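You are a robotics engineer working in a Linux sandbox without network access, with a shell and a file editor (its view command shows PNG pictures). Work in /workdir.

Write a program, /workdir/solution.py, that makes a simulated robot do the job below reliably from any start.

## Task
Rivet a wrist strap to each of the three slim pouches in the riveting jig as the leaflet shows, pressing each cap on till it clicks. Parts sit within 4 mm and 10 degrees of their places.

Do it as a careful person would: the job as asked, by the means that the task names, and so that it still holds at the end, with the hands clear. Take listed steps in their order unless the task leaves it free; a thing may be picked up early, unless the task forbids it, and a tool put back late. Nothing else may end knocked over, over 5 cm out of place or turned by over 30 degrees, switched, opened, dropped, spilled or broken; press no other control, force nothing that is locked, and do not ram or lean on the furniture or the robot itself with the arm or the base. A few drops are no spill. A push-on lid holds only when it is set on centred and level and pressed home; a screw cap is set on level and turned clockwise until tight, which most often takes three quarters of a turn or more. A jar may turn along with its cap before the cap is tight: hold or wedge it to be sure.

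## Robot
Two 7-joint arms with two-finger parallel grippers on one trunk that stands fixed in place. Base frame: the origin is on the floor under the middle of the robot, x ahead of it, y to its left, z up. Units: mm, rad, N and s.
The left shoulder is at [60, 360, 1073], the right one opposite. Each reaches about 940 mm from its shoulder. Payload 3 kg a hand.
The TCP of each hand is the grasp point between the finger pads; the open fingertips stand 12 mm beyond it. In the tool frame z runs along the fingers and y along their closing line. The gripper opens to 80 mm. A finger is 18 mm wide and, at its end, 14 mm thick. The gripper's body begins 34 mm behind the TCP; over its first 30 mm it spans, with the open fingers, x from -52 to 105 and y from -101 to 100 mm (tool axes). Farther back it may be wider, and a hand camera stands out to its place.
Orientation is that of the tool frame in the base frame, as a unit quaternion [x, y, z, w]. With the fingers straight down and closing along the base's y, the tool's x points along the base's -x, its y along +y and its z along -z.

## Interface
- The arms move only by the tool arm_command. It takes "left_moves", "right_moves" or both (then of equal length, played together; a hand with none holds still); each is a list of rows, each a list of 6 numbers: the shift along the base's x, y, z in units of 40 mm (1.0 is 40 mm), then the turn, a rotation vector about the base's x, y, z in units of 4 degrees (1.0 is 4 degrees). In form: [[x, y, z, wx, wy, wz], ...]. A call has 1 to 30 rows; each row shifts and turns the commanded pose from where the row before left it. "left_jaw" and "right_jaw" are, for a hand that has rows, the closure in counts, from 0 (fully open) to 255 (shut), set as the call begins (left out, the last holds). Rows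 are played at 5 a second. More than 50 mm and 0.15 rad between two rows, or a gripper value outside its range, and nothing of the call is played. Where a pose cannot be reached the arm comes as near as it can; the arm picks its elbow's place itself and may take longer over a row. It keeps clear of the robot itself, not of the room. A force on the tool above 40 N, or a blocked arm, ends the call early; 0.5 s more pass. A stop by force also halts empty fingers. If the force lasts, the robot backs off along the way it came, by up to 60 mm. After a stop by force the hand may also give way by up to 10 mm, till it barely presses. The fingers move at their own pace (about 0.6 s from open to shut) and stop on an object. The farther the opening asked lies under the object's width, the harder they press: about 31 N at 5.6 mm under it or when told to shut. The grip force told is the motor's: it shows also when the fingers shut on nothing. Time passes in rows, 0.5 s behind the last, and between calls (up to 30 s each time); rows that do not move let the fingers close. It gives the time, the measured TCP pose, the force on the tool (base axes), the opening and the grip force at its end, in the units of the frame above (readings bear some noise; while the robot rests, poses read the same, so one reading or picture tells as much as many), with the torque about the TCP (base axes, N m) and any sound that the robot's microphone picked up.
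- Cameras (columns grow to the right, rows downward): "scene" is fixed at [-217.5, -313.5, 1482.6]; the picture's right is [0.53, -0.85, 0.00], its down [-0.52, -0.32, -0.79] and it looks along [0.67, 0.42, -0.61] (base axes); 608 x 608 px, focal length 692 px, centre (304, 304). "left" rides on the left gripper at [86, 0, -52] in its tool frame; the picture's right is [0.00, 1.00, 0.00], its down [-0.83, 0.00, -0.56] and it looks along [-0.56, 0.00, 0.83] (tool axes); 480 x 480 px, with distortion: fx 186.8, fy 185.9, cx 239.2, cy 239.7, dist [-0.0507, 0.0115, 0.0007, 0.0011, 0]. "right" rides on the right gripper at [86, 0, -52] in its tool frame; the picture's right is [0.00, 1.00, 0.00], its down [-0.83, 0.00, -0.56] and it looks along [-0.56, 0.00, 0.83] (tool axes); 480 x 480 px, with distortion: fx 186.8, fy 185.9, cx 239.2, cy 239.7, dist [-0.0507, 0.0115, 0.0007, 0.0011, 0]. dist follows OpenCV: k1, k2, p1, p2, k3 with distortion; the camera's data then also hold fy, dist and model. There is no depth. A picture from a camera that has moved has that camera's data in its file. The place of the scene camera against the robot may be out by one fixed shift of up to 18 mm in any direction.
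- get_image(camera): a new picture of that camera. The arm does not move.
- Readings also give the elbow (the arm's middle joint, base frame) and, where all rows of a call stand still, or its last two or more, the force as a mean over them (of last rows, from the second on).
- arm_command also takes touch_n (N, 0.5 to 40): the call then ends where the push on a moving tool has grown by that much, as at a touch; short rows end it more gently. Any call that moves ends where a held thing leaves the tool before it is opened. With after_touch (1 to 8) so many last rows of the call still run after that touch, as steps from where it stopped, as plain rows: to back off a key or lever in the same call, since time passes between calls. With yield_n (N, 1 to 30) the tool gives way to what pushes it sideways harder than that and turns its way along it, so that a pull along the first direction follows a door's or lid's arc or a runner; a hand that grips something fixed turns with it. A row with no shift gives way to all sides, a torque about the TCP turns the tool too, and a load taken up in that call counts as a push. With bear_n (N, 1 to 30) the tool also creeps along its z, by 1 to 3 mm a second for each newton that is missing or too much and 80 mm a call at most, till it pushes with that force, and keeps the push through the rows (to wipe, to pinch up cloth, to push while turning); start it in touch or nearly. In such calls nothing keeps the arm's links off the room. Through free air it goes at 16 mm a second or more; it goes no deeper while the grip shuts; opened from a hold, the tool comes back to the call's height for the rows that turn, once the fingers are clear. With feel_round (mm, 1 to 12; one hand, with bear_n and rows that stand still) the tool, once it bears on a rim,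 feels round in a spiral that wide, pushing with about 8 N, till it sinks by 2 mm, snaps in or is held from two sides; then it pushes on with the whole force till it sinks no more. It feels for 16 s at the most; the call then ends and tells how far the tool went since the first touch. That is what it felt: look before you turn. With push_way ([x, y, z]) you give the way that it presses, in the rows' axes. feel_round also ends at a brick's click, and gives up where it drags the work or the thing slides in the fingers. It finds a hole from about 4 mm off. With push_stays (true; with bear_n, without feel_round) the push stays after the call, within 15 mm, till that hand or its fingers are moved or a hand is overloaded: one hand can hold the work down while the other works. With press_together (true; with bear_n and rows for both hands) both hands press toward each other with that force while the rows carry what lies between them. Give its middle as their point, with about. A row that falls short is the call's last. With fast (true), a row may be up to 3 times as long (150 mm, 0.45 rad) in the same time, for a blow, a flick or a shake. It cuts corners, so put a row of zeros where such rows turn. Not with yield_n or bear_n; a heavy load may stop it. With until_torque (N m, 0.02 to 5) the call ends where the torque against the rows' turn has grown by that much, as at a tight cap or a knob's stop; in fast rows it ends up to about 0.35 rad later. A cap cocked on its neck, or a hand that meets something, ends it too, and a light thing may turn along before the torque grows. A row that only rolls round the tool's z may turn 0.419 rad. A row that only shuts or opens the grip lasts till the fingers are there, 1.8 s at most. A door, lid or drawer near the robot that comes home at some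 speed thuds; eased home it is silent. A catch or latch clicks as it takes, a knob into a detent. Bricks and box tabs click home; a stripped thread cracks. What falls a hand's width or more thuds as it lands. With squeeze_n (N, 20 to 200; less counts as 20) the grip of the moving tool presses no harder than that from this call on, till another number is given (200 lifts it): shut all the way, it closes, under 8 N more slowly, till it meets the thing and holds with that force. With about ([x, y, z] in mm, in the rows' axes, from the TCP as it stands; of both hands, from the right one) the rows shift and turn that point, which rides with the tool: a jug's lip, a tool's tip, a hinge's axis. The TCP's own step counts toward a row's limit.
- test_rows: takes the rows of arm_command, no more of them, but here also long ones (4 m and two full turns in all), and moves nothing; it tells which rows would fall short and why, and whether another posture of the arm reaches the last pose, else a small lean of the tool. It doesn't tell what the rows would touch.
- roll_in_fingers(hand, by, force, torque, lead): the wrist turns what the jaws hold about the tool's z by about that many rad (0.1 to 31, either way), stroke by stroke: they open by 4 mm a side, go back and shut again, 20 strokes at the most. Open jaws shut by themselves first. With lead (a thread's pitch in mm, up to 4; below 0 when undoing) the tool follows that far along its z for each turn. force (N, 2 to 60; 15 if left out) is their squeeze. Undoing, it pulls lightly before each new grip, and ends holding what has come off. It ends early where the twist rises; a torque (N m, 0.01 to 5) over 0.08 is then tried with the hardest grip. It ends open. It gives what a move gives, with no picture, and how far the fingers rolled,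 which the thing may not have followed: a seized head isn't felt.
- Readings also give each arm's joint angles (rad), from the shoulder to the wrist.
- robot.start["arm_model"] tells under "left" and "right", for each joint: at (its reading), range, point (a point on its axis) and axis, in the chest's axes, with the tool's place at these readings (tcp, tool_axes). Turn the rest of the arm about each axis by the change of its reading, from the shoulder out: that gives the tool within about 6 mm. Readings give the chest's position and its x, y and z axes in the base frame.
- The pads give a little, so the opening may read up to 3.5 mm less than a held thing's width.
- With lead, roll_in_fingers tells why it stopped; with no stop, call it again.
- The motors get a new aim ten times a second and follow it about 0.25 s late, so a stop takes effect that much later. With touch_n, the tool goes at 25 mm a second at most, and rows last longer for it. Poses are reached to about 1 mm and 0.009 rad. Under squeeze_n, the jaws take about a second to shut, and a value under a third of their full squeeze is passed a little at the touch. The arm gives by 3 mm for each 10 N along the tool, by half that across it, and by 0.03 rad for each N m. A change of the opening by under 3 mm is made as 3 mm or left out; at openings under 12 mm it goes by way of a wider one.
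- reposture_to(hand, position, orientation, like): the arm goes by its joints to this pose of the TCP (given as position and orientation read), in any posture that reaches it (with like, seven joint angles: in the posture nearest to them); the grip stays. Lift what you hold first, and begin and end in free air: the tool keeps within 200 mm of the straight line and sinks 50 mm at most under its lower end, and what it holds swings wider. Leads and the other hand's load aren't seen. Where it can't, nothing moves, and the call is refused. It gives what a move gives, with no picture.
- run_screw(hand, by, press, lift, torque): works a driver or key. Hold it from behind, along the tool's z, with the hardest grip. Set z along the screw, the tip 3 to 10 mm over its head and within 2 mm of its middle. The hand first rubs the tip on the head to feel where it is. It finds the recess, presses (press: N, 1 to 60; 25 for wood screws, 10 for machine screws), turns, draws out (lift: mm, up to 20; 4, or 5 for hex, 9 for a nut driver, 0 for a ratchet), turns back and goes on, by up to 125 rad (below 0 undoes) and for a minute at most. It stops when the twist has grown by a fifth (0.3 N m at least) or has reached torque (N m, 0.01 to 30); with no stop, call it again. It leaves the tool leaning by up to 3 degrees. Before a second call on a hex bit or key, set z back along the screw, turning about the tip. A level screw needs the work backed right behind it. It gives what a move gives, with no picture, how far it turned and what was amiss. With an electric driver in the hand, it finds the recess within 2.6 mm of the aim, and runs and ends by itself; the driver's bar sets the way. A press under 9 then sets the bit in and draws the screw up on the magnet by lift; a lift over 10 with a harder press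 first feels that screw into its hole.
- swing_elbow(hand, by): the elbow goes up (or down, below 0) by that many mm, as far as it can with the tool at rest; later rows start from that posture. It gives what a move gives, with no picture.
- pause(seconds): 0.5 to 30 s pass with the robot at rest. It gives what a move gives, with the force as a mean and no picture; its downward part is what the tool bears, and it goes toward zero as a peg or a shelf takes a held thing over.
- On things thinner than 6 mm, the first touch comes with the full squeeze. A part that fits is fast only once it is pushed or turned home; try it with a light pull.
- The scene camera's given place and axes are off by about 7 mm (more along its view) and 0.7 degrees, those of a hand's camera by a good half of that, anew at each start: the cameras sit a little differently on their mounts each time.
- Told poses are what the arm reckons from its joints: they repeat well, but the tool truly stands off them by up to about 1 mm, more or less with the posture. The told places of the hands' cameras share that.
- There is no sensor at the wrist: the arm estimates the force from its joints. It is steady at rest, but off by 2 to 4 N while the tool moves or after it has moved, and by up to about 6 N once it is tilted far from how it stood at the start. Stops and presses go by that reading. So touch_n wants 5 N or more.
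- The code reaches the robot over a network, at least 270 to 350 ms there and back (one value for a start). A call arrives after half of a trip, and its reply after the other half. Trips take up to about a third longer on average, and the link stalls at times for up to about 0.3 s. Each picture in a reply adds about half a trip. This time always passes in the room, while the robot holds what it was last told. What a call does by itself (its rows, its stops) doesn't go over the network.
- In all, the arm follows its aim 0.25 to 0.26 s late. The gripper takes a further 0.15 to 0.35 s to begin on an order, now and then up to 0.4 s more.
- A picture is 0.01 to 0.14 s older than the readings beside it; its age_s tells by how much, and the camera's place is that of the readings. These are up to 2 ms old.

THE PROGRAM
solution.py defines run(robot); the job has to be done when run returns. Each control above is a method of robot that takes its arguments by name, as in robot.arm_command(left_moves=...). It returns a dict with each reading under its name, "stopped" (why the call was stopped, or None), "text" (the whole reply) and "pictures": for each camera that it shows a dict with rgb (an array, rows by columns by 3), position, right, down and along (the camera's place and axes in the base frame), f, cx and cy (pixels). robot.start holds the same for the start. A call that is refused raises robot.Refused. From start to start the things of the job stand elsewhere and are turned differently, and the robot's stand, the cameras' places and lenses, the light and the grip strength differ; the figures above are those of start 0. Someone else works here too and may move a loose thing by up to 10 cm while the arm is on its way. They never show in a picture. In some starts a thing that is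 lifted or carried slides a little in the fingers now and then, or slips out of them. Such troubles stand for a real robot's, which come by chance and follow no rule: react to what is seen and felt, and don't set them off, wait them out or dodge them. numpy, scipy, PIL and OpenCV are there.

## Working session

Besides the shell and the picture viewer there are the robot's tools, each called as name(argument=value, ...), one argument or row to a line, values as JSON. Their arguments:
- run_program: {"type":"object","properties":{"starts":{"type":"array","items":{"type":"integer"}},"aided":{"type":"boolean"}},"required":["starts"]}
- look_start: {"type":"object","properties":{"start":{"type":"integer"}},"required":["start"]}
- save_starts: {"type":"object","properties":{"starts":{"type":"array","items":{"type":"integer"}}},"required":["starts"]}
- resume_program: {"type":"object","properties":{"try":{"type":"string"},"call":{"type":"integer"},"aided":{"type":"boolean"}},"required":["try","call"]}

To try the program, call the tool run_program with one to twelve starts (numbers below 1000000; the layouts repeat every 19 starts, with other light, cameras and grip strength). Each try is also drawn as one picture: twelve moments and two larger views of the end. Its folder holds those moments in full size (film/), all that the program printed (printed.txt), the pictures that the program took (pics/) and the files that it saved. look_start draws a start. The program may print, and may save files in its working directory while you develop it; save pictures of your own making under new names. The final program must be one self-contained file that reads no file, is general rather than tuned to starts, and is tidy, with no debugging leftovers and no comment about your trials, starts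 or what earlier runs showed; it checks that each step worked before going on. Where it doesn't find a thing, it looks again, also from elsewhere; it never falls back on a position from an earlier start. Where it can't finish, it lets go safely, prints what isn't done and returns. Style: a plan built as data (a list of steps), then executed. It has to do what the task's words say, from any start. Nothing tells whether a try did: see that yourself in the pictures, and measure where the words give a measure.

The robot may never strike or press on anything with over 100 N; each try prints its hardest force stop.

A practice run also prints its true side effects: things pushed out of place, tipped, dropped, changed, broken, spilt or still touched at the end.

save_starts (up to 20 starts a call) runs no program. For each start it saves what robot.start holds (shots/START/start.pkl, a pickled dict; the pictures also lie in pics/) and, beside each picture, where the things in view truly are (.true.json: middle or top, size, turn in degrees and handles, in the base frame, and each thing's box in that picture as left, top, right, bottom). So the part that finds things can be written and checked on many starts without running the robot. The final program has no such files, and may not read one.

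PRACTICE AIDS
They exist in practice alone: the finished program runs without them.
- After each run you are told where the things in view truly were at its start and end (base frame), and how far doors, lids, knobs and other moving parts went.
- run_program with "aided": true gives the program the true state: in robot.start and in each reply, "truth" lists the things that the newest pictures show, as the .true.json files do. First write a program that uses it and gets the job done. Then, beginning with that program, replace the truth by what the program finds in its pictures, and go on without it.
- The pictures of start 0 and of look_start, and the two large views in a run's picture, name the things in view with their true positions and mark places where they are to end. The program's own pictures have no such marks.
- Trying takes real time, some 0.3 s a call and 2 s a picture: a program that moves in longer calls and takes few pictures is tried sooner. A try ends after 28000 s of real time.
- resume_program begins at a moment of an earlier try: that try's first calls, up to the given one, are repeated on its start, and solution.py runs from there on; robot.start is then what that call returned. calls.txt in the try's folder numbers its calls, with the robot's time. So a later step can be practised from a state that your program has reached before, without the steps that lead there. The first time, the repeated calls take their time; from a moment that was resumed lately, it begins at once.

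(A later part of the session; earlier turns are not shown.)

run_program(
  starts=[101,104,108,76,81,83,85,86,88,89,91,92],
  aided=true,
)

```text
start 101: the program ran to its end; ended at 1167 s after 644 calls; force stops 1, the hardest at 40 N; side effects: riv cap2 on the floor; picture: runs/032_start101/film.png
truly, at the start (base frame, mm): rivet post middle [709.0, -77.0, 747.0], turned 76.0 degrees; slim pouch middle [453.0, 379.0, 751.0], turned -167.0 degrees; short strap tab middle [484.0, -90.0, 763.0], turned -180.0 degrees; rivet post middle [506.0, -267.0, 747.0], turned 166.0 degrees; slim pouch middle [447.0, 494.0, 751.0], turned -170.0 degrees; short strap tab middle [484.0, -140.0, 763.0], turned -180.0 degrees; rivet post middle [550.0, -261.0, 747.0], turned 176.0 degrees; slim pouch middle [435.0, 617.0, 751.0], turned -27.0 degrees; short strap tab middle [484.0, -190.0, 763.0], turned -180.0 degrees; rivet cap middle [602.0, -90.0, 763.0], turned -90.0 degrees; rivet cap middle [602.0, -140.0, 763.0], turned -90.0 degrees; rivet cap middle [602.0, -190.0, 763.0], turned -90.0 degrees; strap leaflet middle [684.0, 165.0, 888.0], turned -90.0 degrees; riveting jig middle [515.0, 165.0, 754.0], turned -90.0 degrees; short wrist strap middle [394.0, -190.0, 751.0]; rivet board middle [540.0, -140.0, 751.0], turned -90.0 degrees
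truly, at the end (base frame, mm): slim pouch middle [533.0, 270.0, 761.0], turned 180.0 degrees; short strap tab middle [448.0, 260.0, 765.0], turned 180.0 degrees; slim pouch middle [533.0, 176.0, 761.0], turned 179.0 degrees; short strap tab middle [447.0, 166.0, 765.0], turned 180.0 degrees; slim pouch middle [533.0, 80.0, 761.0], turned 180.0 degrees; short strap tab middle [448.0, 70.0, 765.0], turned -180.0 degrees; rivet cap middle [470.0, 260.0, 770.0], turned -90.0 degrees; rivet cap middle [470.0, 165.0, 770.0], turned -90.0 degrees; short wrist strap middle [359.0, 260.0, 752.0]
[213] INJECTED tab [467.0, 145.0, 797.0] [([448.0, 146.0, 764.0], -179.0, 5)]
[214] lay a strap tab over the middle post: the tab slipped out of the fingers
[266] INJECTED tab [475.0, 13.0, 815.0] [([461.0, -25.0, 745.0], -179.0, 5)]
[267] lay a strap tab over the right post: the tab slipped out of the fingers
[356] INJECTED cap [562.0, -49.0, 794.0] [([584.0, -94.0, 753.0], -90.0, 0)]
[357] set a cap on the middle post: the cap slipped out of the fingers
[404] INJECTED cap [391.0, -474.0, 953.0] [([406.0, -459.0, 4.0], -89.0, 0)]
[405] set a cap on the right post: the cap slipped out of the fingers
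[568] set a cap on the right post: no cap can be got at
[645] Not done: set a cap on the right post; press the right cap till it clicks
calls 645 pictures 204 sim 1167.0 real 2088

start 104: the program ran to its end; ended at 865 s after 480 calls; force stops 0; side effects: none; picture: runs/032_start104/film.png
truly, at the start (base frame, mm): rivet post middle [446.0, 125.0, 747.0], turned 178.0 degrees; slim pouch middle [623.0, 353.0, 751.0], turned -169.0 degrees; short strap tab middle [507.0, -112.0, 763.0], turned 174.0 degrees; rivet post middle [693.0, -265.0, 747.0], turned 60.0 degrees; slim pouch middle [717.0, 494.0, 751.0], turned 102.0 degrees; short strap tab middle [502.0, -161.0, 763.0], turned 174.0 degrees; slim pouch middle [528.0, 519.0, 751.0], turned -109.0 degrees; short strap tab middle [497.0, -211.0, 763.0], turned 174.0 degrees; rivet cap middle [625.0, -123.0, 763.0], turned -96.0 degrees; rivet cap middle [620.0, -173.0, 763.0], turned -96.0 degrees; rivet cap middle [615.0, -223.0, 763.0], turned -96.0 degrees; rivet board middle [558.0, -167.0, 751.0], turned -96.0 degrees; short wrist strap middle [408.0, -202.0, 749.0]; short wrist strap middle [413.0, -153.0, 750.0]; strap leaflet middle [784.0, 115.0, 888.0], turned -90.0 degrees; riveting jig middle [615.0, 115.0, 754.0], turned -90.0 degrees
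truly, at the end (base frame, mm): slim pouch middle [633.0, 30.0, 761.0], turned 179.0 degrees; short strap tab middle [548.0, 210.0, 765.0], turned 180.0 degrees; slim pouch middle [633.0, 125.0, 761.0], turned 179.0 degrees; short strap tab middle [548.0, 116.0, 765.0], turned 179.0 degrees; rivet post middle [570.0, 20.0, 764.0], turned 21.0 degrees; slim pouch middle [633.0, 221.0, 761.0], turned 180.0 degrees; short strap tab middle [547.0, 20.0, 765.0], turned -179.0 degrees; rivet cap middle [570.0, 210.0, 770.0], turned -96.0 degrees; rivet cap middle [570.0, 115.0, 770.0], turned 18.0 degrees; short wrist strap middle [459.0, 210.0, 752.0]
[127] INJECTED pouch [630.0, 277.0, 794.0] [([633.0, 304.0, 751.0], -167.0, 1)]
[128] lay a pouch over the left post: the pouch slipped out of the fingers
[164] INJECTED pouch [641.0, 126.0, 796.0] [([646.0, 126.0, 766.0], 178.0, 5)]
[165] lay a pouch over the middle post: the pouch slipped out of the fingers
[245] INJECTED tab [529.0, -114.0, 814.0] [([508.0, -112.0, 763.0], 175.0, 0)]
[246] lay a strap tab over the left post: the tab slipped out of the fingers
[270] INJECTED tab [571.0, 208.0, 793.0] [([547.0, 195.0, 764.0], 180.0, 4)]
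[378] INJECTED cap [579.0, 74.0, 823.0] [([535.0, 97.0, 754.0], -127.0, 0)]
[379] set a cap on the middle post: the cap slipped out of the fingers
[417] INJECTED cap [570.0, 113.0, 799.0] [([557.0, 72.0, 754.0], -43.0, 0)]
[481] All three straps are riveted.
calls 481 pictures 122 sim 864.7 real 1715

start 108: the program ran to its end; ended at 1236 s after 723 calls; force stops 0; side effects: none; picture: runs/032_start108/film.png
truly, at the start (base frame, mm): rivet post middle [387.0, -340.0, 747.0], turned -50.0 degrees; slim pouch middle [481.0, 300.0, 751.0], turned -170.0 degrees; short strap tab middle [484.0, -190.0, 763.0], turned -180.0 degrees; rivet post middle [622.0, -383.0, 747.0], turned 11.0 degrees; slim pouch middle [496.0, 404.0, 751.0], turned 171.0 degrees; short strap tab middle [484.0, -240.0, 763.0], turned -180.0 degrees; rivet post middle [346.0, 45.0, 747.0], turned 59.0 degrees; slim pouch middle [628.0, 534.0, 751.0], turned -10.0 degrees; short strap tab middle [484.0, -290.0, 763.0], turned -180.0 degrees; rivet cap middle [602.0, -190.0, 763.0], turned -90.0 degrees; rivet cap middle [602.0, -240.0, 763.0], turned -90.0 degrees; rivet cap middle [602.0, -290.0, 763.0], turned -90.0 degrees; strap leaflet middle [685.0, 65.0, 888.0], turned -90.0 degrees; short wrist strap middle [394.0, -290.0, 751.0]; short wrist strap middle [394.0, -240.0, 751.0]; short wrist strap middle [394.0, -190.0, 751.0]
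truly, at the end (base frame, mm): slim pouch middle [533.0, 170.0, 761.0], turned 179.0 degrees; short strap tab middle [448.0, 160.0, 765.0], turned -180.0 degrees; rivet post middle [470.0, -30.0, 764.0], turned 14.0 degrees; slim pouch middle [533.0, 75.0, 761.0], turned 179.0 degrees; short strap tab middle [448.0, 65.0, 765.0], turned -178.0 degrees; slim pouch middle [533.0, -20.0, 761.0], turned 180.0 degrees; short strap tab middle [448.0, -30.0, 765.0], turned -179.0 degrees; rivet cap middle [470.0, 160.0, 770.0], turned -138.0 degrees; rivet cap middle [470.0, 65.0, 770.0], turned -89.0 degrees
[136] INJECTED pouch [542.0, 77.0, 795.0] [([549.0, 76.0, 761.0], -179.0, 0)]
[137] lay a pouch over the middle post: the pouch slipped out of the fingers
[242] INJECTED cap [514.0, -45.0, 797.0] [([561.0, -122.0, 744.0], -138.0, 0)]
[243] set a cap on the left post: the cap slipped out of the fingers
[302] INJECTED cap [505.0, -6.0, 798.0] [([519.0, -74.0, 754.0], 132.0, 180)]
[303] set a cap on the middle post: the cap slipped out of the fingers
[431] set a cap on the middle post: the cap does not go into its place
[645] set a cap on the right post: no cap can be got at
[724] Not done: set a cap on the right post; press the right cap till it clicks
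calls 724 pictures 213 sim 1235.6 real 2361

start 76: the program ran to its end; ended at 933 s after 507 calls; force stops 0; side effects: none; picture: runs/032_start76/film.png
truly, at the start (base frame, mm): rivet post middle [289.0, 116.0, 747.0], turned -100.0 degrees; slim pouch middle [453.0, 487.0, 751.0], turned -175.0 degrees; short strap tab middle [346.0, 9.0, 763.0], turned -176.0 degrees; rivet post middle [592.0, -124.0, 747.0], turned 124.0 degrees; slim pouch middle [522.0, 589.0, 751.0], turned 176.0 degrees; short strap tab middle [350.0, -41.0, 763.0], turned -176.0 degrees; rivet post middle [498.0, -48.0, 756.0], turned -77.0 degrees; slim pouch middle [391.0, 734.0, 751.0], turned 57.0 degrees; short strap tab middle [353.0, -91.0, 763.0], turned -176.0 degrees; rivet cap middle [465.0, 17.0, 763.0], turned -86.0 degrees; rivet cap middle [468.0, -33.0, 763.0], turned -86.0 degrees; rivet cap middle [471.0, -83.0, 763.0], turned -86.0 degrees; strap leaflet middle [634.0, 265.0, 888.0], turned -90.0 degrees; riveting jig middle [465.0, 265.0, 754.0], turned -90.0 degrees; rivet board middle [406.0, -37.0, 751.0], turned -86.0 degrees; short wrist strap middle [264.0, -97.0, 750.0]
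truly, at the end (base frame, mm): slim pouch middle [482.0, 372.0, 761.0], turned -179.0 degrees; short strap tab middle [398.0, 360.0, 765.0], turned 178.0 degrees; rivet post middle [420.0, 170.0, 764.0], turned 124.0 degrees; slim pouch middle [483.0, 275.0, 761.0], turned 180.0 degrees; short strap tab middle [398.0, 265.0, 765.0], turned -180.0 degrees; slim pouch middle [450.0, 429.0, 757.0], turned -179.0 degrees; short strap tab middle [353.0, -92.0, 763.0], turned -176.0 degrees; rivet cap middle [420.0, 360.0, 770.0], turned -85.0 degrees; rivet cap middle [420.0, 265.0, 770.0], turned -84.0 degrees; rivet cap middle [471.0, -84.0, 763.0], turned -86.0 degrees; short wrist strap middle [309.0, 363.0, 752.0]; short wrist strap middle [309.0, 265.0, 752.0]; riveting jig middle [465.0, 265.0, 754.0], turned -90.0 degrees; strap leaflet middle [634.0, 265.0, 888.0], turned -90.0 degrees
[131] INJECTED pouch [453.0, 450.0, 795.0] [([472.0, 484.0, 751.0], 175.0, 0)]
[132] lay a pouch over the middle post: the pouch slipped out of the fingers
[195] INJECTED pouch [465.0, 354.0, 799.0] [([455.0, 357.0, 785.0], 143.0, 21)]
[196] lay a pouch over the right post: the pouch slipped out of the fingers
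[308] lay a pouch over the right post: no pouch can be got at
[368] INJECTED tab [408.0, 261.0, 815.0] [([383.0, 223.0, 753.0], -177.0, 1)]
[369] lay a strap tab over the left post: the tab slipped out of the fingers
[409] INJECTED tab [378.0, 254.0, 810.0] [([348.0, 231.0, 753.0], 135.0, 1)]
[508] lay a pouch over the right post: no pouch can be got at
[508] Not done: lay a pouch over the right post; lay a strap tab over the right post; set a cap on the right post; press the right cap till it clicks
calls 508 pictures 148 sim 933.3 real 1784

start 81: the program ran to its end; ended at 1744 s after 950 calls; force stops 1, the hardest at 40 N; side effects: none; picture: runs/032_start81/film.png
truly, at the start (base frame, mm): rivet post middle [565.0, -326.0, 747.0], turned -68.0 degrees; slim pouch middle [482.0, 323.0, 751.0], turned 180.0 degrees; short strap tab middle [415.0, -150.0, 763.0], turned 177.0 degrees; rivet post middle [519.0, -103.0, 744.0], turned -49.0 degrees; slim pouch middle [593.0, 452.0, 751.0], turned -174.0 degrees; short strap tab middle [413.0, -200.0, 763.0], turned 177.0 degrees; rivet post middle [306.0, -24.0, 747.0], turned -64.0 degrees; slim pouch middle [559.0, 586.0, 751.0], turned -74.0 degrees; short strap tab middle [410.0, -250.0, 763.0], turned 177.0 degrees; rivet cap middle [533.0, -156.0, 763.0], turned -93.0 degrees; rivet cap middle [531.0, -206.0, 763.0], turned -93.0 degrees; rivet cap middle [529.0, -256.0, 763.0], turned -93.0 degrees; strap leaflet middle [635.0, 115.0, 888.0], turned -90.0 degrees; riveting jig middle [465.0, 115.0, 754.0], turned -90.0 degrees; rivet board middle [469.0, -203.0, 751.0], turned -93.0 degrees; short wrist strap middle [321.0, -246.0, 751.0]
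truly, at the end (base frame, mm): slim pouch middle [483.0, 220.0, 761.0], turned 180.0 degrees; short strap tab middle [305.0, 104.0, 747.0], turned -91.0 degrees; rivet post middle [420.0, 20.0, 764.0], turned -102.0 degrees; slim pouch middle [466.0, 279.0, 756.0], turned -179.0 degrees; short strap tab middle [399.0, 111.0, 770.0], turned 171.0 degrees; rivet post middle [420.0, 210.0, 764.0], turned -70.0 degrees; slim pouch middle [483.0, 125.0, 761.0], turned 179.0 degrees; short strap tab middle [397.0, 209.0, 765.0], turned -180.0 degrees; rivet cap middle [533.0, -156.0, 763.0], turned -93.0 degrees; rivet cap middle [531.0, -206.0, 763.0], turned -93.0 degrees; rivet cap middle [529.0, -256.0, 763.0], turned -93.0 degrees; riveting jig middle [465.0, 115.0, 754.0], turned -90.0 degrees; strap leaflet middle [635.0, 115.0, 888.0], turned -90.0 degrees; short wrist strap middle [312.0, 123.0, 750.0]; short wrist strap middle [308.0, 208.0, 752.0]; rivet board middle [469.0, -203.0, 751.0], turned -93.0 degrees
ight post: no pouch can be got at
[505] INJECTED tab [432.0, -56.0, 814.0] [([412.0, -87.0, 745.0], 179.0, 5)]
[506] lay a strap tab over the left post: the tab slipped out of the fingers
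[526] INJECTED tab [420.0, 150.0, 816.0] [([401.0, 114.0, 771.0], -180.0, 9)]
[730] lay a strap tab over the middle post: the tab does not go into its place
[878] lay a strap tab over the middle post: the fingers did not get the tab
calls 951 pictures 259 sim None real 3406
Traceback (most recent call last):
  File "solution.py", line 2056, in dev_run
    body(rec)
    ~~~~^^^^^
  File "solution.py", line 2076, in body
    _run(r)
    ~~~~^^^
  File "solution.py", line 2005, in run
    failures[step.key] += not attempt(job, robot, step)
                              ~~~~~~~^^^^^^^^^^^^^^^^^^
  File "solution.py", line 2069, in attempt
    return _attempt(job, robot, step)
  File "solution.py", line 1996, in attempt
    job.done[step.key] = step.action(job, *step.arguments)
                         ~~~~~~~~~~~^^^^^^^^^^^^^^^^^^^^^^
  File "solution.py", line 1920, in fit_part
    hand, fitting = self.fetch(name, station), FITTINGS[name]
                    ~~~~~~~~~~^^^^^^^^^^^^^^^
  File "solution.py", line 1815, in fetch
    self.pick(part, hand, grip)
    ~~~~~~~~~^^^^^^^^^^^^^^^^^^
  File "solution.py", line 1715, in pick
    self.travel(hand, hover, grip.opening)
    ~~~~~~~~~~~^^^^^^^^^^^^^^^^^^^^^^^^^^^
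  File "solution.py", line 1533, in travel
    self.park(self.active)
    ~~~~~~~~~^^^^^^^^^^^^^
  File "solution.py", line 1515, in park
    self.follow(hand, self.room.route(hand, goal, hand.opening, hand.load, hand.part))
    ~~~~~~~~~~~^^^^^^^^^^^^^^^^^^^^^^^^^^^^^^^^^^^^^^^^^^^^^^^^^^^^^^^^^^^^^^^^^^^^^^^
  File "solution.py", line 1528, in follow
    hand.go(list(run)[-1][1], opening=opening, **options)
    ~~~~~~~^^^^^^^^^^^^^^^^^^^^^^^^^^^^^^^^^^^^^^^^^^^^^^
  File "solution.py", line 652, in go
    stopped = self.move(*poses, **options)
  File "solution.py", line 638, in move
    stopped = self.send([row for row, _, _ in chunk], opening, **options)
  File "solution.py", line 2110, in send
    return _send(self, rows, opening, **options)
  File "solution.py", line 619, in send
    self.reply = self.robot.arm_command(**options)
                 ~~~~~~~~~~~~~~~~~~~~~~^^^^^^^^^^^
  File "solution.py", line 2028, in call
    if len(LOG) > LIMIT: raise Abort('too many calls')
                         ^^^^^^^^^^^^^^^^^^^^^^^^^^^^^
<run_path>.Abort: too many calls

start 83: the program ran to its end; ended at 1462 s after 787 calls; force stops 2, the hardest at 40 N; side effects: none; picture: runs/032_start83/film.png
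truly, at the start (base frame, mm): rivet post middle [592.0, -141.0, 747.0], turned 173.0 degrees; slim pouch middle [504.0, 277.0, 751.0], turned -175.0 degrees; short strap tab middle [491.0, -219.0, 763.0], turned 178.0 degrees; rivet post middle [533.0, -121.0, 747.0], turned 120.0 degrees; slim pouch middle [427.0, 499.0, 751.0], turned 111.0 degrees; short strap tab middle [489.0, -269.0, 763.0], turned 178.0 degrees; rivet post middle [572.0, -245.0, 756.0], turned -145.0 degrees; slim pouch middle [640.0, 518.0, 751.0], turned 151.0 degrees; short strap tab middle [487.0, -319.0, 763.0], turned 178.0 degrees; rivet cap middle [609.0, -223.0, 763.0], turned -92.0 degrees; rivet cap middle [607.0, -273.0, 763.0], turned -92.0 degrees; rivet cap middle [606.0, -323.0, 763.0], turned -92.0 degrees; strap leaflet middle [685.0, 65.0, 888.0], turned -90.0 degrees; rivet board middle [545.0, -271.0, 751.0], turned -92.0 degrees; riveting jig middle [515.0, 65.0, 754.0], turned -90.0 degrees; short wrist strap middle [398.0, -316.0, 751.0]
truly, at the end (base frame, mm): rivet post middle [470.0, -30.0, 764.0], turned 136.0 degrees; slim pouch middle [533.0, 77.0, 761.0], turned -180.0 degrees; short strap tab middle [448.0, 65.0, 765.0], turned -180.0 degrees; rivet post middle [470.0, 65.0, 764.0], turned -141.0 degrees; slim pouch middle [533.0, -20.0, 761.0], turned 180.0 degrees; short strap tab middle [452.0, -62.0, 753.0], turned 178.0 degrees; rivet cap middle [369.0, 8.0, 744.0], turned -32.0 degrees; rivet cap middle [470.0, 65.0, 770.0], turned -92.0 degrees; rivet cap middle [470.0, 160.0, 770.0], turned -91.0 degrees; rivet board middle [546.0, -270.0, 751.0], turned -92.0 degrees
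[129] INJECTED pouch [512.0, 224.0, 797.0] [([522.0, 252.0, 751.0], -178.0, 0)]
[130] lay a pouch over the middle post: the pouch slipped out of the fingers
[150] INJECTED pouch [475.0, 318.0, 796.0] [([464.0, 341.0, 751.0], 153.0, 0)]
[249] INJECTED tab [470.0, -51.0, 815.0] [([452.0, -59.0, 753.0], 179.0, 1)]
[250] lay a strap tab over the right post: the tab slipped out of the fingers
[445] lay a strap tab over the right post: no tab can be got at
[456] INJECTED cap [485.0, 64.0, 823.0] [([476.0, 68.0, 773.0], -86.0, 30)]
[457] set a cap on the left post: the cap slipped out of the fingers
[486] set a cap on the left post: the fingers did not get the cap
[509] INJECTED cap [475.0, 160.0, 801.0] [([457.0, 135.0, 754.0], 12.0, 180)]
[510] set a cap on the left post: the cap slipped out of the fingers
[528] set a cap on the middle post: the fingers met something beside the cap
[633] set a cap on the middle post: the cap does not lie in its place
[762] lay a strap tab over the right post: no tab can be got at
[788] Not done: lay a strap tab over the right post; set a cap on the right post; press the right cap till it clicks
calls 788 pictures 233 sim 1461.5 real 2640

start 85: the program ran to its end; ended at 1627 s after 852 calls; force stops 0; side effects: none; picture: runs/032_start85/film.png
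truly, at the start (base frame, mm): rivet post middle [446.0, 125.0, 747.0], turned 178.0 degrees; slim pouch middle [623.0, 353.0, 751.0], turned -169.0 degrees; short strap tab middle [507.0, -112.0, 763.0], turned 174.0 degrees; rivet post middle [693.0, -265.0, 747.0], turned 60.0 degrees; slim pouch middle [717.0, 494.0, 751.0], turned 102.0 degrees; short strap tab middle [502.0, -161.0, 763.0], turned 174.0 degrees; slim pouch middle [528.0, 519.0, 751.0], turned -109.0 degrees; short strap tab middle [497.0, -211.0, 763.0], turned 174.0 degrees; rivet cap middle [625.0, -123.0, 763.0], turned -96.0 degrees; rivet cap middle [620.0, -173.0, 763.0], turned -96.0 degrees; rivet cap middle [615.0, -223.0, 763.0], turned -96.0 degrees; rivet board middle [558.0, -167.0, 751.0], turned -96.0 degrees; short wrist strap middle [408.0, -202.0, 749.0]; short wrist strap middle [413.0, -153.0, 750.0]; riveting jig middle [615.0, 115.0, 754.0], turned -90.0 degrees; strap leaflet middle [784.0, 115.0, 888.0], turned -90.0 degrees
truly, at the end (base frame, mm): slim pouch middle [633.0, 220.0, 761.0], turned 180.0 degrees; rivet post middle [570.0, 115.0, 764.0], turned 50.0 degrees; slim pouch middle [633.0, 31.0, 761.0], turned 179.0 degrees; short strap tab middle [547.0, 115.0, 765.0], turned -180.0 degrees; slim pouch middle [632.0, 126.0, 761.0], turned 179.0 degrees; short strap tab middle [548.0, 20.0, 765.0], turned -180.0 degrees; rivet cap middle [464.0, -35.0, 744.0], turned -159.0 degrees; rivet cap middle [570.0, 20.0, 770.0], turned -96.0 degrees
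[177] INJECTED pouch [597.0, 266.0, 795.0] [([613.0, 296.0, 751.0], 178.0, 0)]
[178] lay a pouch over the right post: the pouch slipped out of the fingers
[215] INJECTED pouch [627.0, 30.0, 782.0] [([632.0, 30.0, 761.0], 180.0, 0)]
[253] INJECTED tab [552.0, 56.0, 815.0] [([524.0, 16.0, 768.0], 175.0, 23)]
[254] lay a strap tab over the left post: the tab slipped out of the fingers
[289] INJECTED tab [467.0, 5.0, 802.0] [([465.0, 27.0, 746.0], 93.0, 5)]
[401] INJECTED cap [483.0, -165.0, 794.0] [([469.0, -205.0, 765.0], -21.0, 0)]
[402] set a cap on the middle post: the cap slipped out of the fingers
[434] INJECTED cap [555.0, 57.0, 799.0] [([543.0, 57.0, 754.0], -161.0, 180)]
[452] set a cap on the middle post: the fingers met something beside the cap
[575] set a cap on the right post: the cap does not go into its place
[777] set a cap on the middle post: no cap can be got at
[853] Not done: set a cap on the middle post; press the middle cap till it clicks
calls 853 pictures 244 sim 1627.2 real 3048

start 86: the program ran to its end; ended at 1506 s after 791 calls; force stops 1, the hardest at 44 N; side effects: none; picture: runs/032_start86/film.png
truly, at the start (base frame, mm): rivet post middle [417.0, -228.0, 747.0], turned 27.0 degrees; slim pouch middle [489.0, 389.0, 751.0], turned -4.0 degrees; short strap tab middle [571.0, -119.0, 763.0], turned 168.0 degrees; rivet post middle [550.0, -16.0, 747.0], turned 148.0 degrees; slim pouch middle [477.0, 511.0, 751.0], turned -167.0 degrees; short strap tab middle [560.0, -168.0, 763.0], turned 168.0 degrees; rivet post middle [712.0, -163.0, 756.0], turned -92.0 degrees; slim pouch middle [679.0, 549.0, 751.0], turned 69.0 degrees; short strap tab middle [549.0, -217.0, 763.0], turned 168.0 degrees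; rivet cap middle [686.0, -144.0, 763.0], turned -102.0 degrees; rivet cap middle [676.0, -193.0, 763.0], turned -102.0 degrees; rivet cap middle [665.0, -242.0, 763.0], turned -102.0 degrees; strap leaflet middle [734.0, 165.0, 888.0], turned -90.0 degrees; riveting jig middle [565.0, 165.0, 754.0], turned -90.0 degrees; short wrist strap middle [462.0, -198.0, 751.0]; rivet board middle [615.0, -180.0, 751.0], turned -102.0 degrees
truly, at the end (base frame, mm): rivet post middle [520.0, 165.0, 764.0], turned 17.0 degrees; slim pouch middle [582.0, 271.0, 761.0], turned 179.0 degrees; short strap tab middle [497.0, 261.0, 765.0], turned 180.0 degrees; slim pouch middle [583.0, 175.0, 761.0], turned 180.0 degrees; short strap tab middle [505.0, 131.0, 753.0], turned 174.0 degrees; rivet post middle [520.0, 70.0, 764.0], turned -67.0 degrees; slim pouch middle [582.0, 81.0, 761.0], turned -179.0 degrees; short strap tab middle [498.0, 70.0, 765.0], turned -180.0 degrees; rivet cap middle [411.0, 235.0, 744.0], turned -176.0 degrees; rivet cap middle [520.0, 260.0, 770.0], turned -94.0 degrees; rivet cap middle [505.0, -23.0, 744.0], turned -48.0 degrees; short wrist strap middle [408.0, 261.0, 752.0]
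[120] set a post into the right anvil: the fingers did not get the post
[139] set a post into the right anvil: the fingers met something beside the post
[180] lay a strap tab over the left post: the board has been moved
[194] lay a strap tab over the left post: a tab was no longer where it had been
[225] lay a strap tab over the middle post: a tab was no longer where it had been
[233] INJECTED tab [531.0, 48.0, 816.0] [([516.0, 18.0, 753.0], 175.0, 1)]
[234] lay a strap tab over the middle post: the tab slipped out of the fingers
[256] INJECTED tab [519.0, 145.0, 817.0] [([500.0, 138.0, 753.0], 178.0, 1)]
[297] INJECTED cap [496.0, 196.0, 903.0] [([410.0, 243.0, 746.0], -167.0, 102)]
[298] set a cap on the left post: the cap slipped out of the fingers
[445] set a post into the right anvil: a post was no longer where it had been
[531] lay a strap tab over the right post: a tab was no longer where it had been
[554] INJECTED cap [563.0, -59.0, 821.0] [([505.0, -23.0, 744.0], -48.0, 180)]
[555] set a cap on the right post: the cap slipped out of the fingers
[742] set a cap on the right post: no cap can be got at
[789] lay a strap tab over the middle post: no clear way for the left arm
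[792] set a cap on the right post: no cap can be got at
[792] Not done: lay a strap tab over the middle post; set a cap on the middle post; press the middle cap till it clicks; set a cap on the right post; press the right cap till it clicks
calls 792 pictures 281 sim 1505.3 real 2473

start 88: the program ran to its end; ended at 1712 s after 920 calls; force stops 1, the hardest at 40 N; side effects: none; picture: runs/032_start88/film.png
truly, at the start (base frame, mm): rivet post middle [557.0, -193.0, 747.0], turned 4.0 degrees; slim pouch middle [528.0, 446.0, 751.0], turned -176.0 degrees; short strap tab middle [404.0, -29.0, 763.0], turned -163.0 degrees; rivet post middle [410.0, -229.0, 747.0], turned 139.0 degrees; slim pouch middle [533.0, 549.0, 751.0], turned -164.0 degrees; short strap tab middle [419.0, -76.0, 763.0], turned -163.0 degrees; rivet post middle [460.0, 6.0, 756.0], turned 159.0 degrees; slim pouch middle [593.0, 692.0, 751.0], turned -139.0 degrees; short strap tab middle [434.0, -124.0, 763.0], turned -163.0 degrees; rivet cap middle [518.0, 6.0, 763.0], turned -73.0 degrees; rivet cap middle [532.0, -42.0, 763.0], turned -73.0 degrees; rivet cap middle [547.0, -89.0, 763.0], turned -73.0 degrees; strap leaflet middle [684.0, 215.0, 888.0], turned -90.0 degrees; riveting jig middle [515.0, 215.0, 754.0], turned -90.0 degrees; short wrist strap middle [348.0, -150.0, 751.0]; rivet board middle [473.0, -60.0, 751.0], turned -73.0 degrees
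truly, at the end (base frame, mm): slim pouch middle [533.0, 226.0, 761.0], turned 180.0 degrees; short strap tab middle [447.0, 119.0, 765.0], turned -179.0 degrees; slim pouch middle [532.0, 131.0, 761.0], turned -180.0 degrees; short strap tab middle [448.0, 215.0, 765.0], turned -179.0 degrees; rivet cap middle [479.0, 139.0, 767.0], turned -67.0 degrees; rivet cap middle [470.0, 120.0, 770.0], turned -45.0 degrees; rivet cap middle [470.0, 215.0, 770.0], turned -95.0 degrees; short wrist strap middle [359.0, 311.0, 752.0]; short wrist strap middle [359.0, 214.0, 752.0]
[125] INJECTED pouch [540.0, 303.0, 801.0] [([533.0, 320.0, 760.0], 180.0, 1)]
[126] lay a pouch over the middle post: the pouch slipped out of the fingers
[245] lay a pouch over the middle post: the pouch does not go into its place
[316] INJECTED pouch [526.0, 130.0, 788.0] [([536.0, 129.0, 766.0], -180.0, 6)]
[317] lay a pouch over the right post: the pouch slipped out of the fingers
[387] INJECTED tab [450.0, 154.0, 815.0] [([423.0, 112.0, 770.0], -171.0, 4)]
[388] lay a strap tab over the left post: the tab slipped out of the fingers
[411] INJECTED tab [467.0, 310.0, 793.0] [([448.0, 294.0, 764.0], 179.0, 4)]
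[476] INJECTED cap [491.0, 177.0, 797.0] [([484.0, 139.0, 768.0], -73.0, 23)]
[477] set a cap on the left post: the cap slipped out of the fingers
[503] set a cap on the left post: the fingers did not get the cap
[577] INJECTED cap [473.0, 216.0, 800.0] [([458.0, 188.0, 754.0], -60.0, 0)]
[578] set a cap on the middle post: the cap slipped out of the fingers
[819] set a cap on the left post: the fingers did not get the cap
[921] Not done: set a cap on the left post; press the left cap till it clicks
calls 921 pictures 293 sim 1711.5 real 2950

start 89: the program ran to its end; ended at 1175 s after 630 calls; force stops 2, the hardest at 40 N; side effects: none; picture: runs/032_start89/film.png
truly, at the start (base frame, mm): rivet post middle [387.0, -340.0, 747.0], turned -50.0 degrees; slim pouch middle [481.0, 300.0, 751.0], turned -170.0 degrees; short strap tab middle [484.0, -190.0, 763.0], turned -180.0 degrees; rivet post middle [622.0, -383.0, 747.0], turned 11.0 degrees; slim pouch middle [496.0, 404.0, 751.0], turned 171.0 degrees; short strap tab middle [484.0, -240.0, 763.0], turned -180.0 degrees; rivet post middle [346.0, 45.0, 747.0], turned 59.0 degrees; slim pouch middle [628.0, 534.0, 751.0], turned -10.0 degrees; short strap tab middle [484.0, -290.0, 763.0], turned -180.0 degrees; rivet cap middle [602.0, -190.0, 763.0], turned -90.0 degrees; rivet cap middle [602.0, -240.0, 763.0], turned -90.0 degrees; rivet cap middle [602.0, -290.0, 763.0], turned -90.0 degrees; strap leaflet middle [685.0, 65.0, 888.0], turned -90.0 degrees; riveting jig middle [515.0, 65.0, 754.0], turned -90.0 degrees; short wrist strap middle [394.0, -290.0, 751.0]; short wrist strap middle [394.0, -240.0, 751.0]
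truly, at the end (base frame, mm): rivet post middle [470.0, 66.0, 764.0], turned 144.0 degrees; slim pouch middle [533.0, 171.0, 761.0], turned 180.0 degrees; short strap tab middle [448.0, 160.0, 765.0], turned 180.0 degrees; rivet post middle [471.0, -30.0, 764.0], turned 13.0 degrees; slim pouch middle [533.0, 76.0, 761.0], turned 179.0 degrees; short strap tab middle [448.0, 65.0, 765.0], turned -180.0 degrees; slim pouch middle [534.0, -20.0, 761.0], turned 179.0 degrees; short strap tab middle [454.0, -60.0, 753.0], turned 179.0 degrees; rivet cap middle [470.0, 66.0, 770.0], turned -104.0 degrees; rivet cap middle [470.0, 160.0, 770.0], turned -68.0 degrees; rivet cap middle [602.0, -290.0, 763.0], turned -90.0 degrees
[73] INJECTED post [468.0, 26.0, 796.0] [([451.0, -15.0, 757.0], -49.0, 0)]
[74] set a post into the middle anvil: the post slipped out of the fingers
[176] INJECTED pouch [498.0, 345.0, 796.0] [([499.0, 379.0, 751.0], 174.0, 0)]
[177] lay a pouch over the middle post: the pouch slipped out of the fingers
[225] INJECTED pouch [537.0, 424.0, 796.0] [([539.0, 440.0, 751.0], 115.0, 0)]
[226] lay a pouch over the right post: the pouch slipped out of the fingers
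[290] INJECTED tab [469.0, -50.0, 815.0] [([453.0, -59.0, 753.0], 180.0, 1)]
[291] lay a strap tab over the right post: the tab slipped out of the fingers
[458] lay a strap tab over the right post: no tab can be got at
[523] INJECTED cap [522.0, -5.0, 821.0] [([443.0, -2.0, 754.0], -101.0, 180)]
[524] set a cap on the left post: the cap slipped out of the fingers
[542] set a cap on the left post: the fingers met something beside the cap
[551] INJECTED cap [446.0, -2.0, 817.0] [([371.0, 18.0, 744.0], -53.0, 0)]
[552] set a cap on the left post: the cap slipped out of the fingers
[594] lay a strap tab over the right post: no tab can be got at
[631] Not done: lay a strap tab over the right post; set a cap on the right post; press the right cap till it clicks
calls 631 pictures 194 sim 1175.3 real 2127

start 91: the program ran to its end; ended at 1668 s after 943 calls; force stops 0; side effects: none; picture: runs/032_start91/film.png
truly, at the start (base frame, mm): rivet post middle [415.0, -9.0, 749.0], turned 69.0 degrees; slim pouch middle [352.0, 403.0, 751.0], turned 10.0 degrees; short strap tab middle [370.0, -44.0, 763.0], turned 168.0 degrees; rivet post middle [556.0, -151.0, 747.0], turned -87.0 degrees; slim pouch middle [571.0, 466.0, 751.0], turned -10.0 degrees; short strap tab middle [359.0, -93.0, 763.0], turned 168.0 degrees; rivet post middle [605.0, -122.0, 747.0], turned -2.0 degrees; slim pouch middle [537.0, 564.0, 751.0], turned -177.0 degrees; short strap tab middle [348.0, -142.0, 763.0], turned 168.0 degrees; rivet cap middle [485.0, -69.0, 763.0], turned -102.0 degrees; rivet cap middle [475.0, -118.0, 763.0], turned -102.0 degrees; rivet cap middle [464.0, -167.0, 763.0], turned -102.0 degrees; strap leaflet middle [634.0, 165.0, 888.0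], turned -90.0 degrees; riveting jig middle [465.0, 165.0, 754.0], turned -90.0 degrees; rivet board middle [414.0, -105.0, 751.0], turned -102.0 degrees; short wrist strap middle [261.0, -123.0, 750.0]
truly, at the end (base frame, mm): slim pouch middle [483.0, 273.0, 761.0], turned -180.0 degrees; short strap tab middle [398.0, 261.0, 765.0], turned 179.0 degrees; rivet post middle [425.0, 140.0, 757.0], turned -98.0 degrees; slim pouch middle [484.0, 163.0, 761.0], turned -168.0 degrees; short strap tab middle [397.0, 165.0, 765.0], turned -180.0 degrees; rivet post middle [420.0, 70.0, 764.0], turned -19.0 degrees; slim pouch middle [474.0, 216.0, 765.0], turned -174.0 degrees; short strap tab middle [349.0, -141.0, 763.0], turned 168.0 degrees; rivet cap middle [420.0, 261.0, 770.0], turned -115.0 degrees; rivet cap middle [420.0, 166.0, 770.0], turned -109.0 degrees; rivet cap middle [316.0, 115.0, 744.0], turned 39.0 degrees; short wrist strap middle [309.0, 262.0, 752.0]
[157] INJECTED pouch [464.0, 292.0, 796.0] [([482.0, 270.0, 761.0], 180.0, 0)]
[158] lay a pouch over the middle post: the pouch slipped out of the fingers
[218] INJECTED pouch [479.0, 233.0, 796.0] [([485.0, 225.0, 774.0], 180.0, 14)]
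[219] lay a pouch over the right post: the pouch slipped out of the fingers
[337] lay a pouch over the right post: no pouch can be got at
[422] INJECTED cap [442.0, 163.0, 822.0] [([431.0, 165.0, 770.0], -117.0, 8)]
[423] set a cap on the left post: the cap slipped out of the fingers
[490] press the middle cap till it clicks: the cap did not click
[509] set a cap on the middle post: the fingers did not get the cap
[630] set a cap on the middle post: the cap does not go into its place
[647] lay a pouch over the right post: no pouch can be got at
[692] set a cap on the middle post: the cap does not sit in the fingers as it should
[715] set a cap on the middle post: a cap was no longer where it had been
[930] set a cap on the middle post: the cap does not go into its place
[944] Not done: lay a pouch over the right post; lay a strap tab over the right post; set a cap on the middle post; press the middle cap till it clicks; set a cap on the right post; press the right cap till it clicks
calls 944 pictures 231 sim 1668.2 real 3749

start 92: the program ran to its end; ended at 1458 s after 825 calls; force stops 1, the hardest at 41 N; side effects: none; picture: runs/032_start92/film.png
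truly, at the start (base frame, mm): rivet post middle [554.0, -28.0, 747.0], turned 43.0 degrees; slim pouch middle [402.0, 446.0, 751.0], turned -180.0 degrees; short strap tab middle [345.0, -10.0, 763.0], turned -173.0 degrees; rivet post middle [626.0, -167.0, 747.0], turned 106.0 degrees; slim pouch middle [491.0, 532.0, 751.0], turned 168.0 degrees; short strap tab middle [351.0, -60.0, 763.0], turned -173.0 degrees; rivet post middle [555.0, -170.0, 747.0], turned 74.0 degrees; slim pouch middle [532.0, 678.0, 751.0], turned 19.0 degrees; short strap tab middle [357.0, -110.0, 763.0], turned -173.0 degrees; rivet cap middle [463.0, 4.0, 763.0], turned -83.0 degrees; rivet cap middle [469.0, -45.0, 763.0], turned -83.0 degrees; rivet cap middle [475.0, -95.0, 763.0], turned -83.0 degrees; strap leaflet middle [635.0, 215.0, 888.0], turned -90.0 degrees; riveting jig middle [465.0, 215.0, 754.0], turned -90.0 degrees; rivet board middle [407.0, -53.0, 751.0], turned -83.0 degrees; short wrist strap middle [257.0, -21.0, 749.0]
truly, at the end (base frame, mm): rivet post middle [420.0, 310.0, 764.0], turned 46.0 degrees; slim pouch middle [483.0, 226.0, 761.0], turned 180.0 degrees; short strap tab middle [398.0, 215.0, 765.0], turned 180.0 degrees; slim pouch middle [483.0, 130.0, 761.0], turned 179.0 degrees; short strap tab middle [374.0, 14.0, 753.0], turned -175.0 degrees; slim pouch middle [532.0, 678.0, 751.0], turned 19.0 degrees; short strap tab middle [398.0, 120.0, 765.0], turned -180.0 degrees; rivet cap middle [420.0, 215.0, 770.0], turned -83.0 degrees; rivet cap middle [422.0, -44.0, 755.0], turned -154.0 degrees; rivet cap middle [420.0, 120.0, 770.0], turned -71.0 degrees; short wrist strap middle [309.0, 216.0, 752.0]; riveting jig middle [465.0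, 215.0, 754.0], turned -90.0 degrees
[58] INJECTED post [476.0, 24.0, 797.0] [([482.0, -7.0, 756.0], 50.0, 0)]
[59] set a post into the left anvil: the post slipped out of the fingers
[270] INJECTED pouch [420.0, 390.0, 795.0] [([411.0, 432.0, 751.0], -170.0, 0)]
[271] lay a pouch over the middle post: the pouch slipped out of the fingers
[322] INJECTED tab [419.0, 214.0, 792.0] [([399.0, 213.0, 770.0], 179.0, 9)]
[323] lay a strap tab over the middle post: the tab slipped out of the fingers
[459] lay a strap tab over the middle post: the tab does not go into its place
[494] INJECTED tab [403.0, 48.0, 815.0] [([374.0, 13.0, 753.0], -175.0, 3)]
[495] lay a strap tab over the right post: the tab slipped out of the fingers
[560] INJECTED cap [468.0, -46.0, 816.0] [([423.0, -45.0, 755.0], -143.0, 90)]
[561] set a cap on the right post: the cap slipped out of the fingers
[758] set a post into the left anvil: no post can be got at
[826] Not done: set a post into the left anvil; lay a pouch over the left post; lay a strap tab over the left post; set a cap on the left post; press the left cap till it clicks
calls 826 pictures 262 sim 1457.8 real 2739
```

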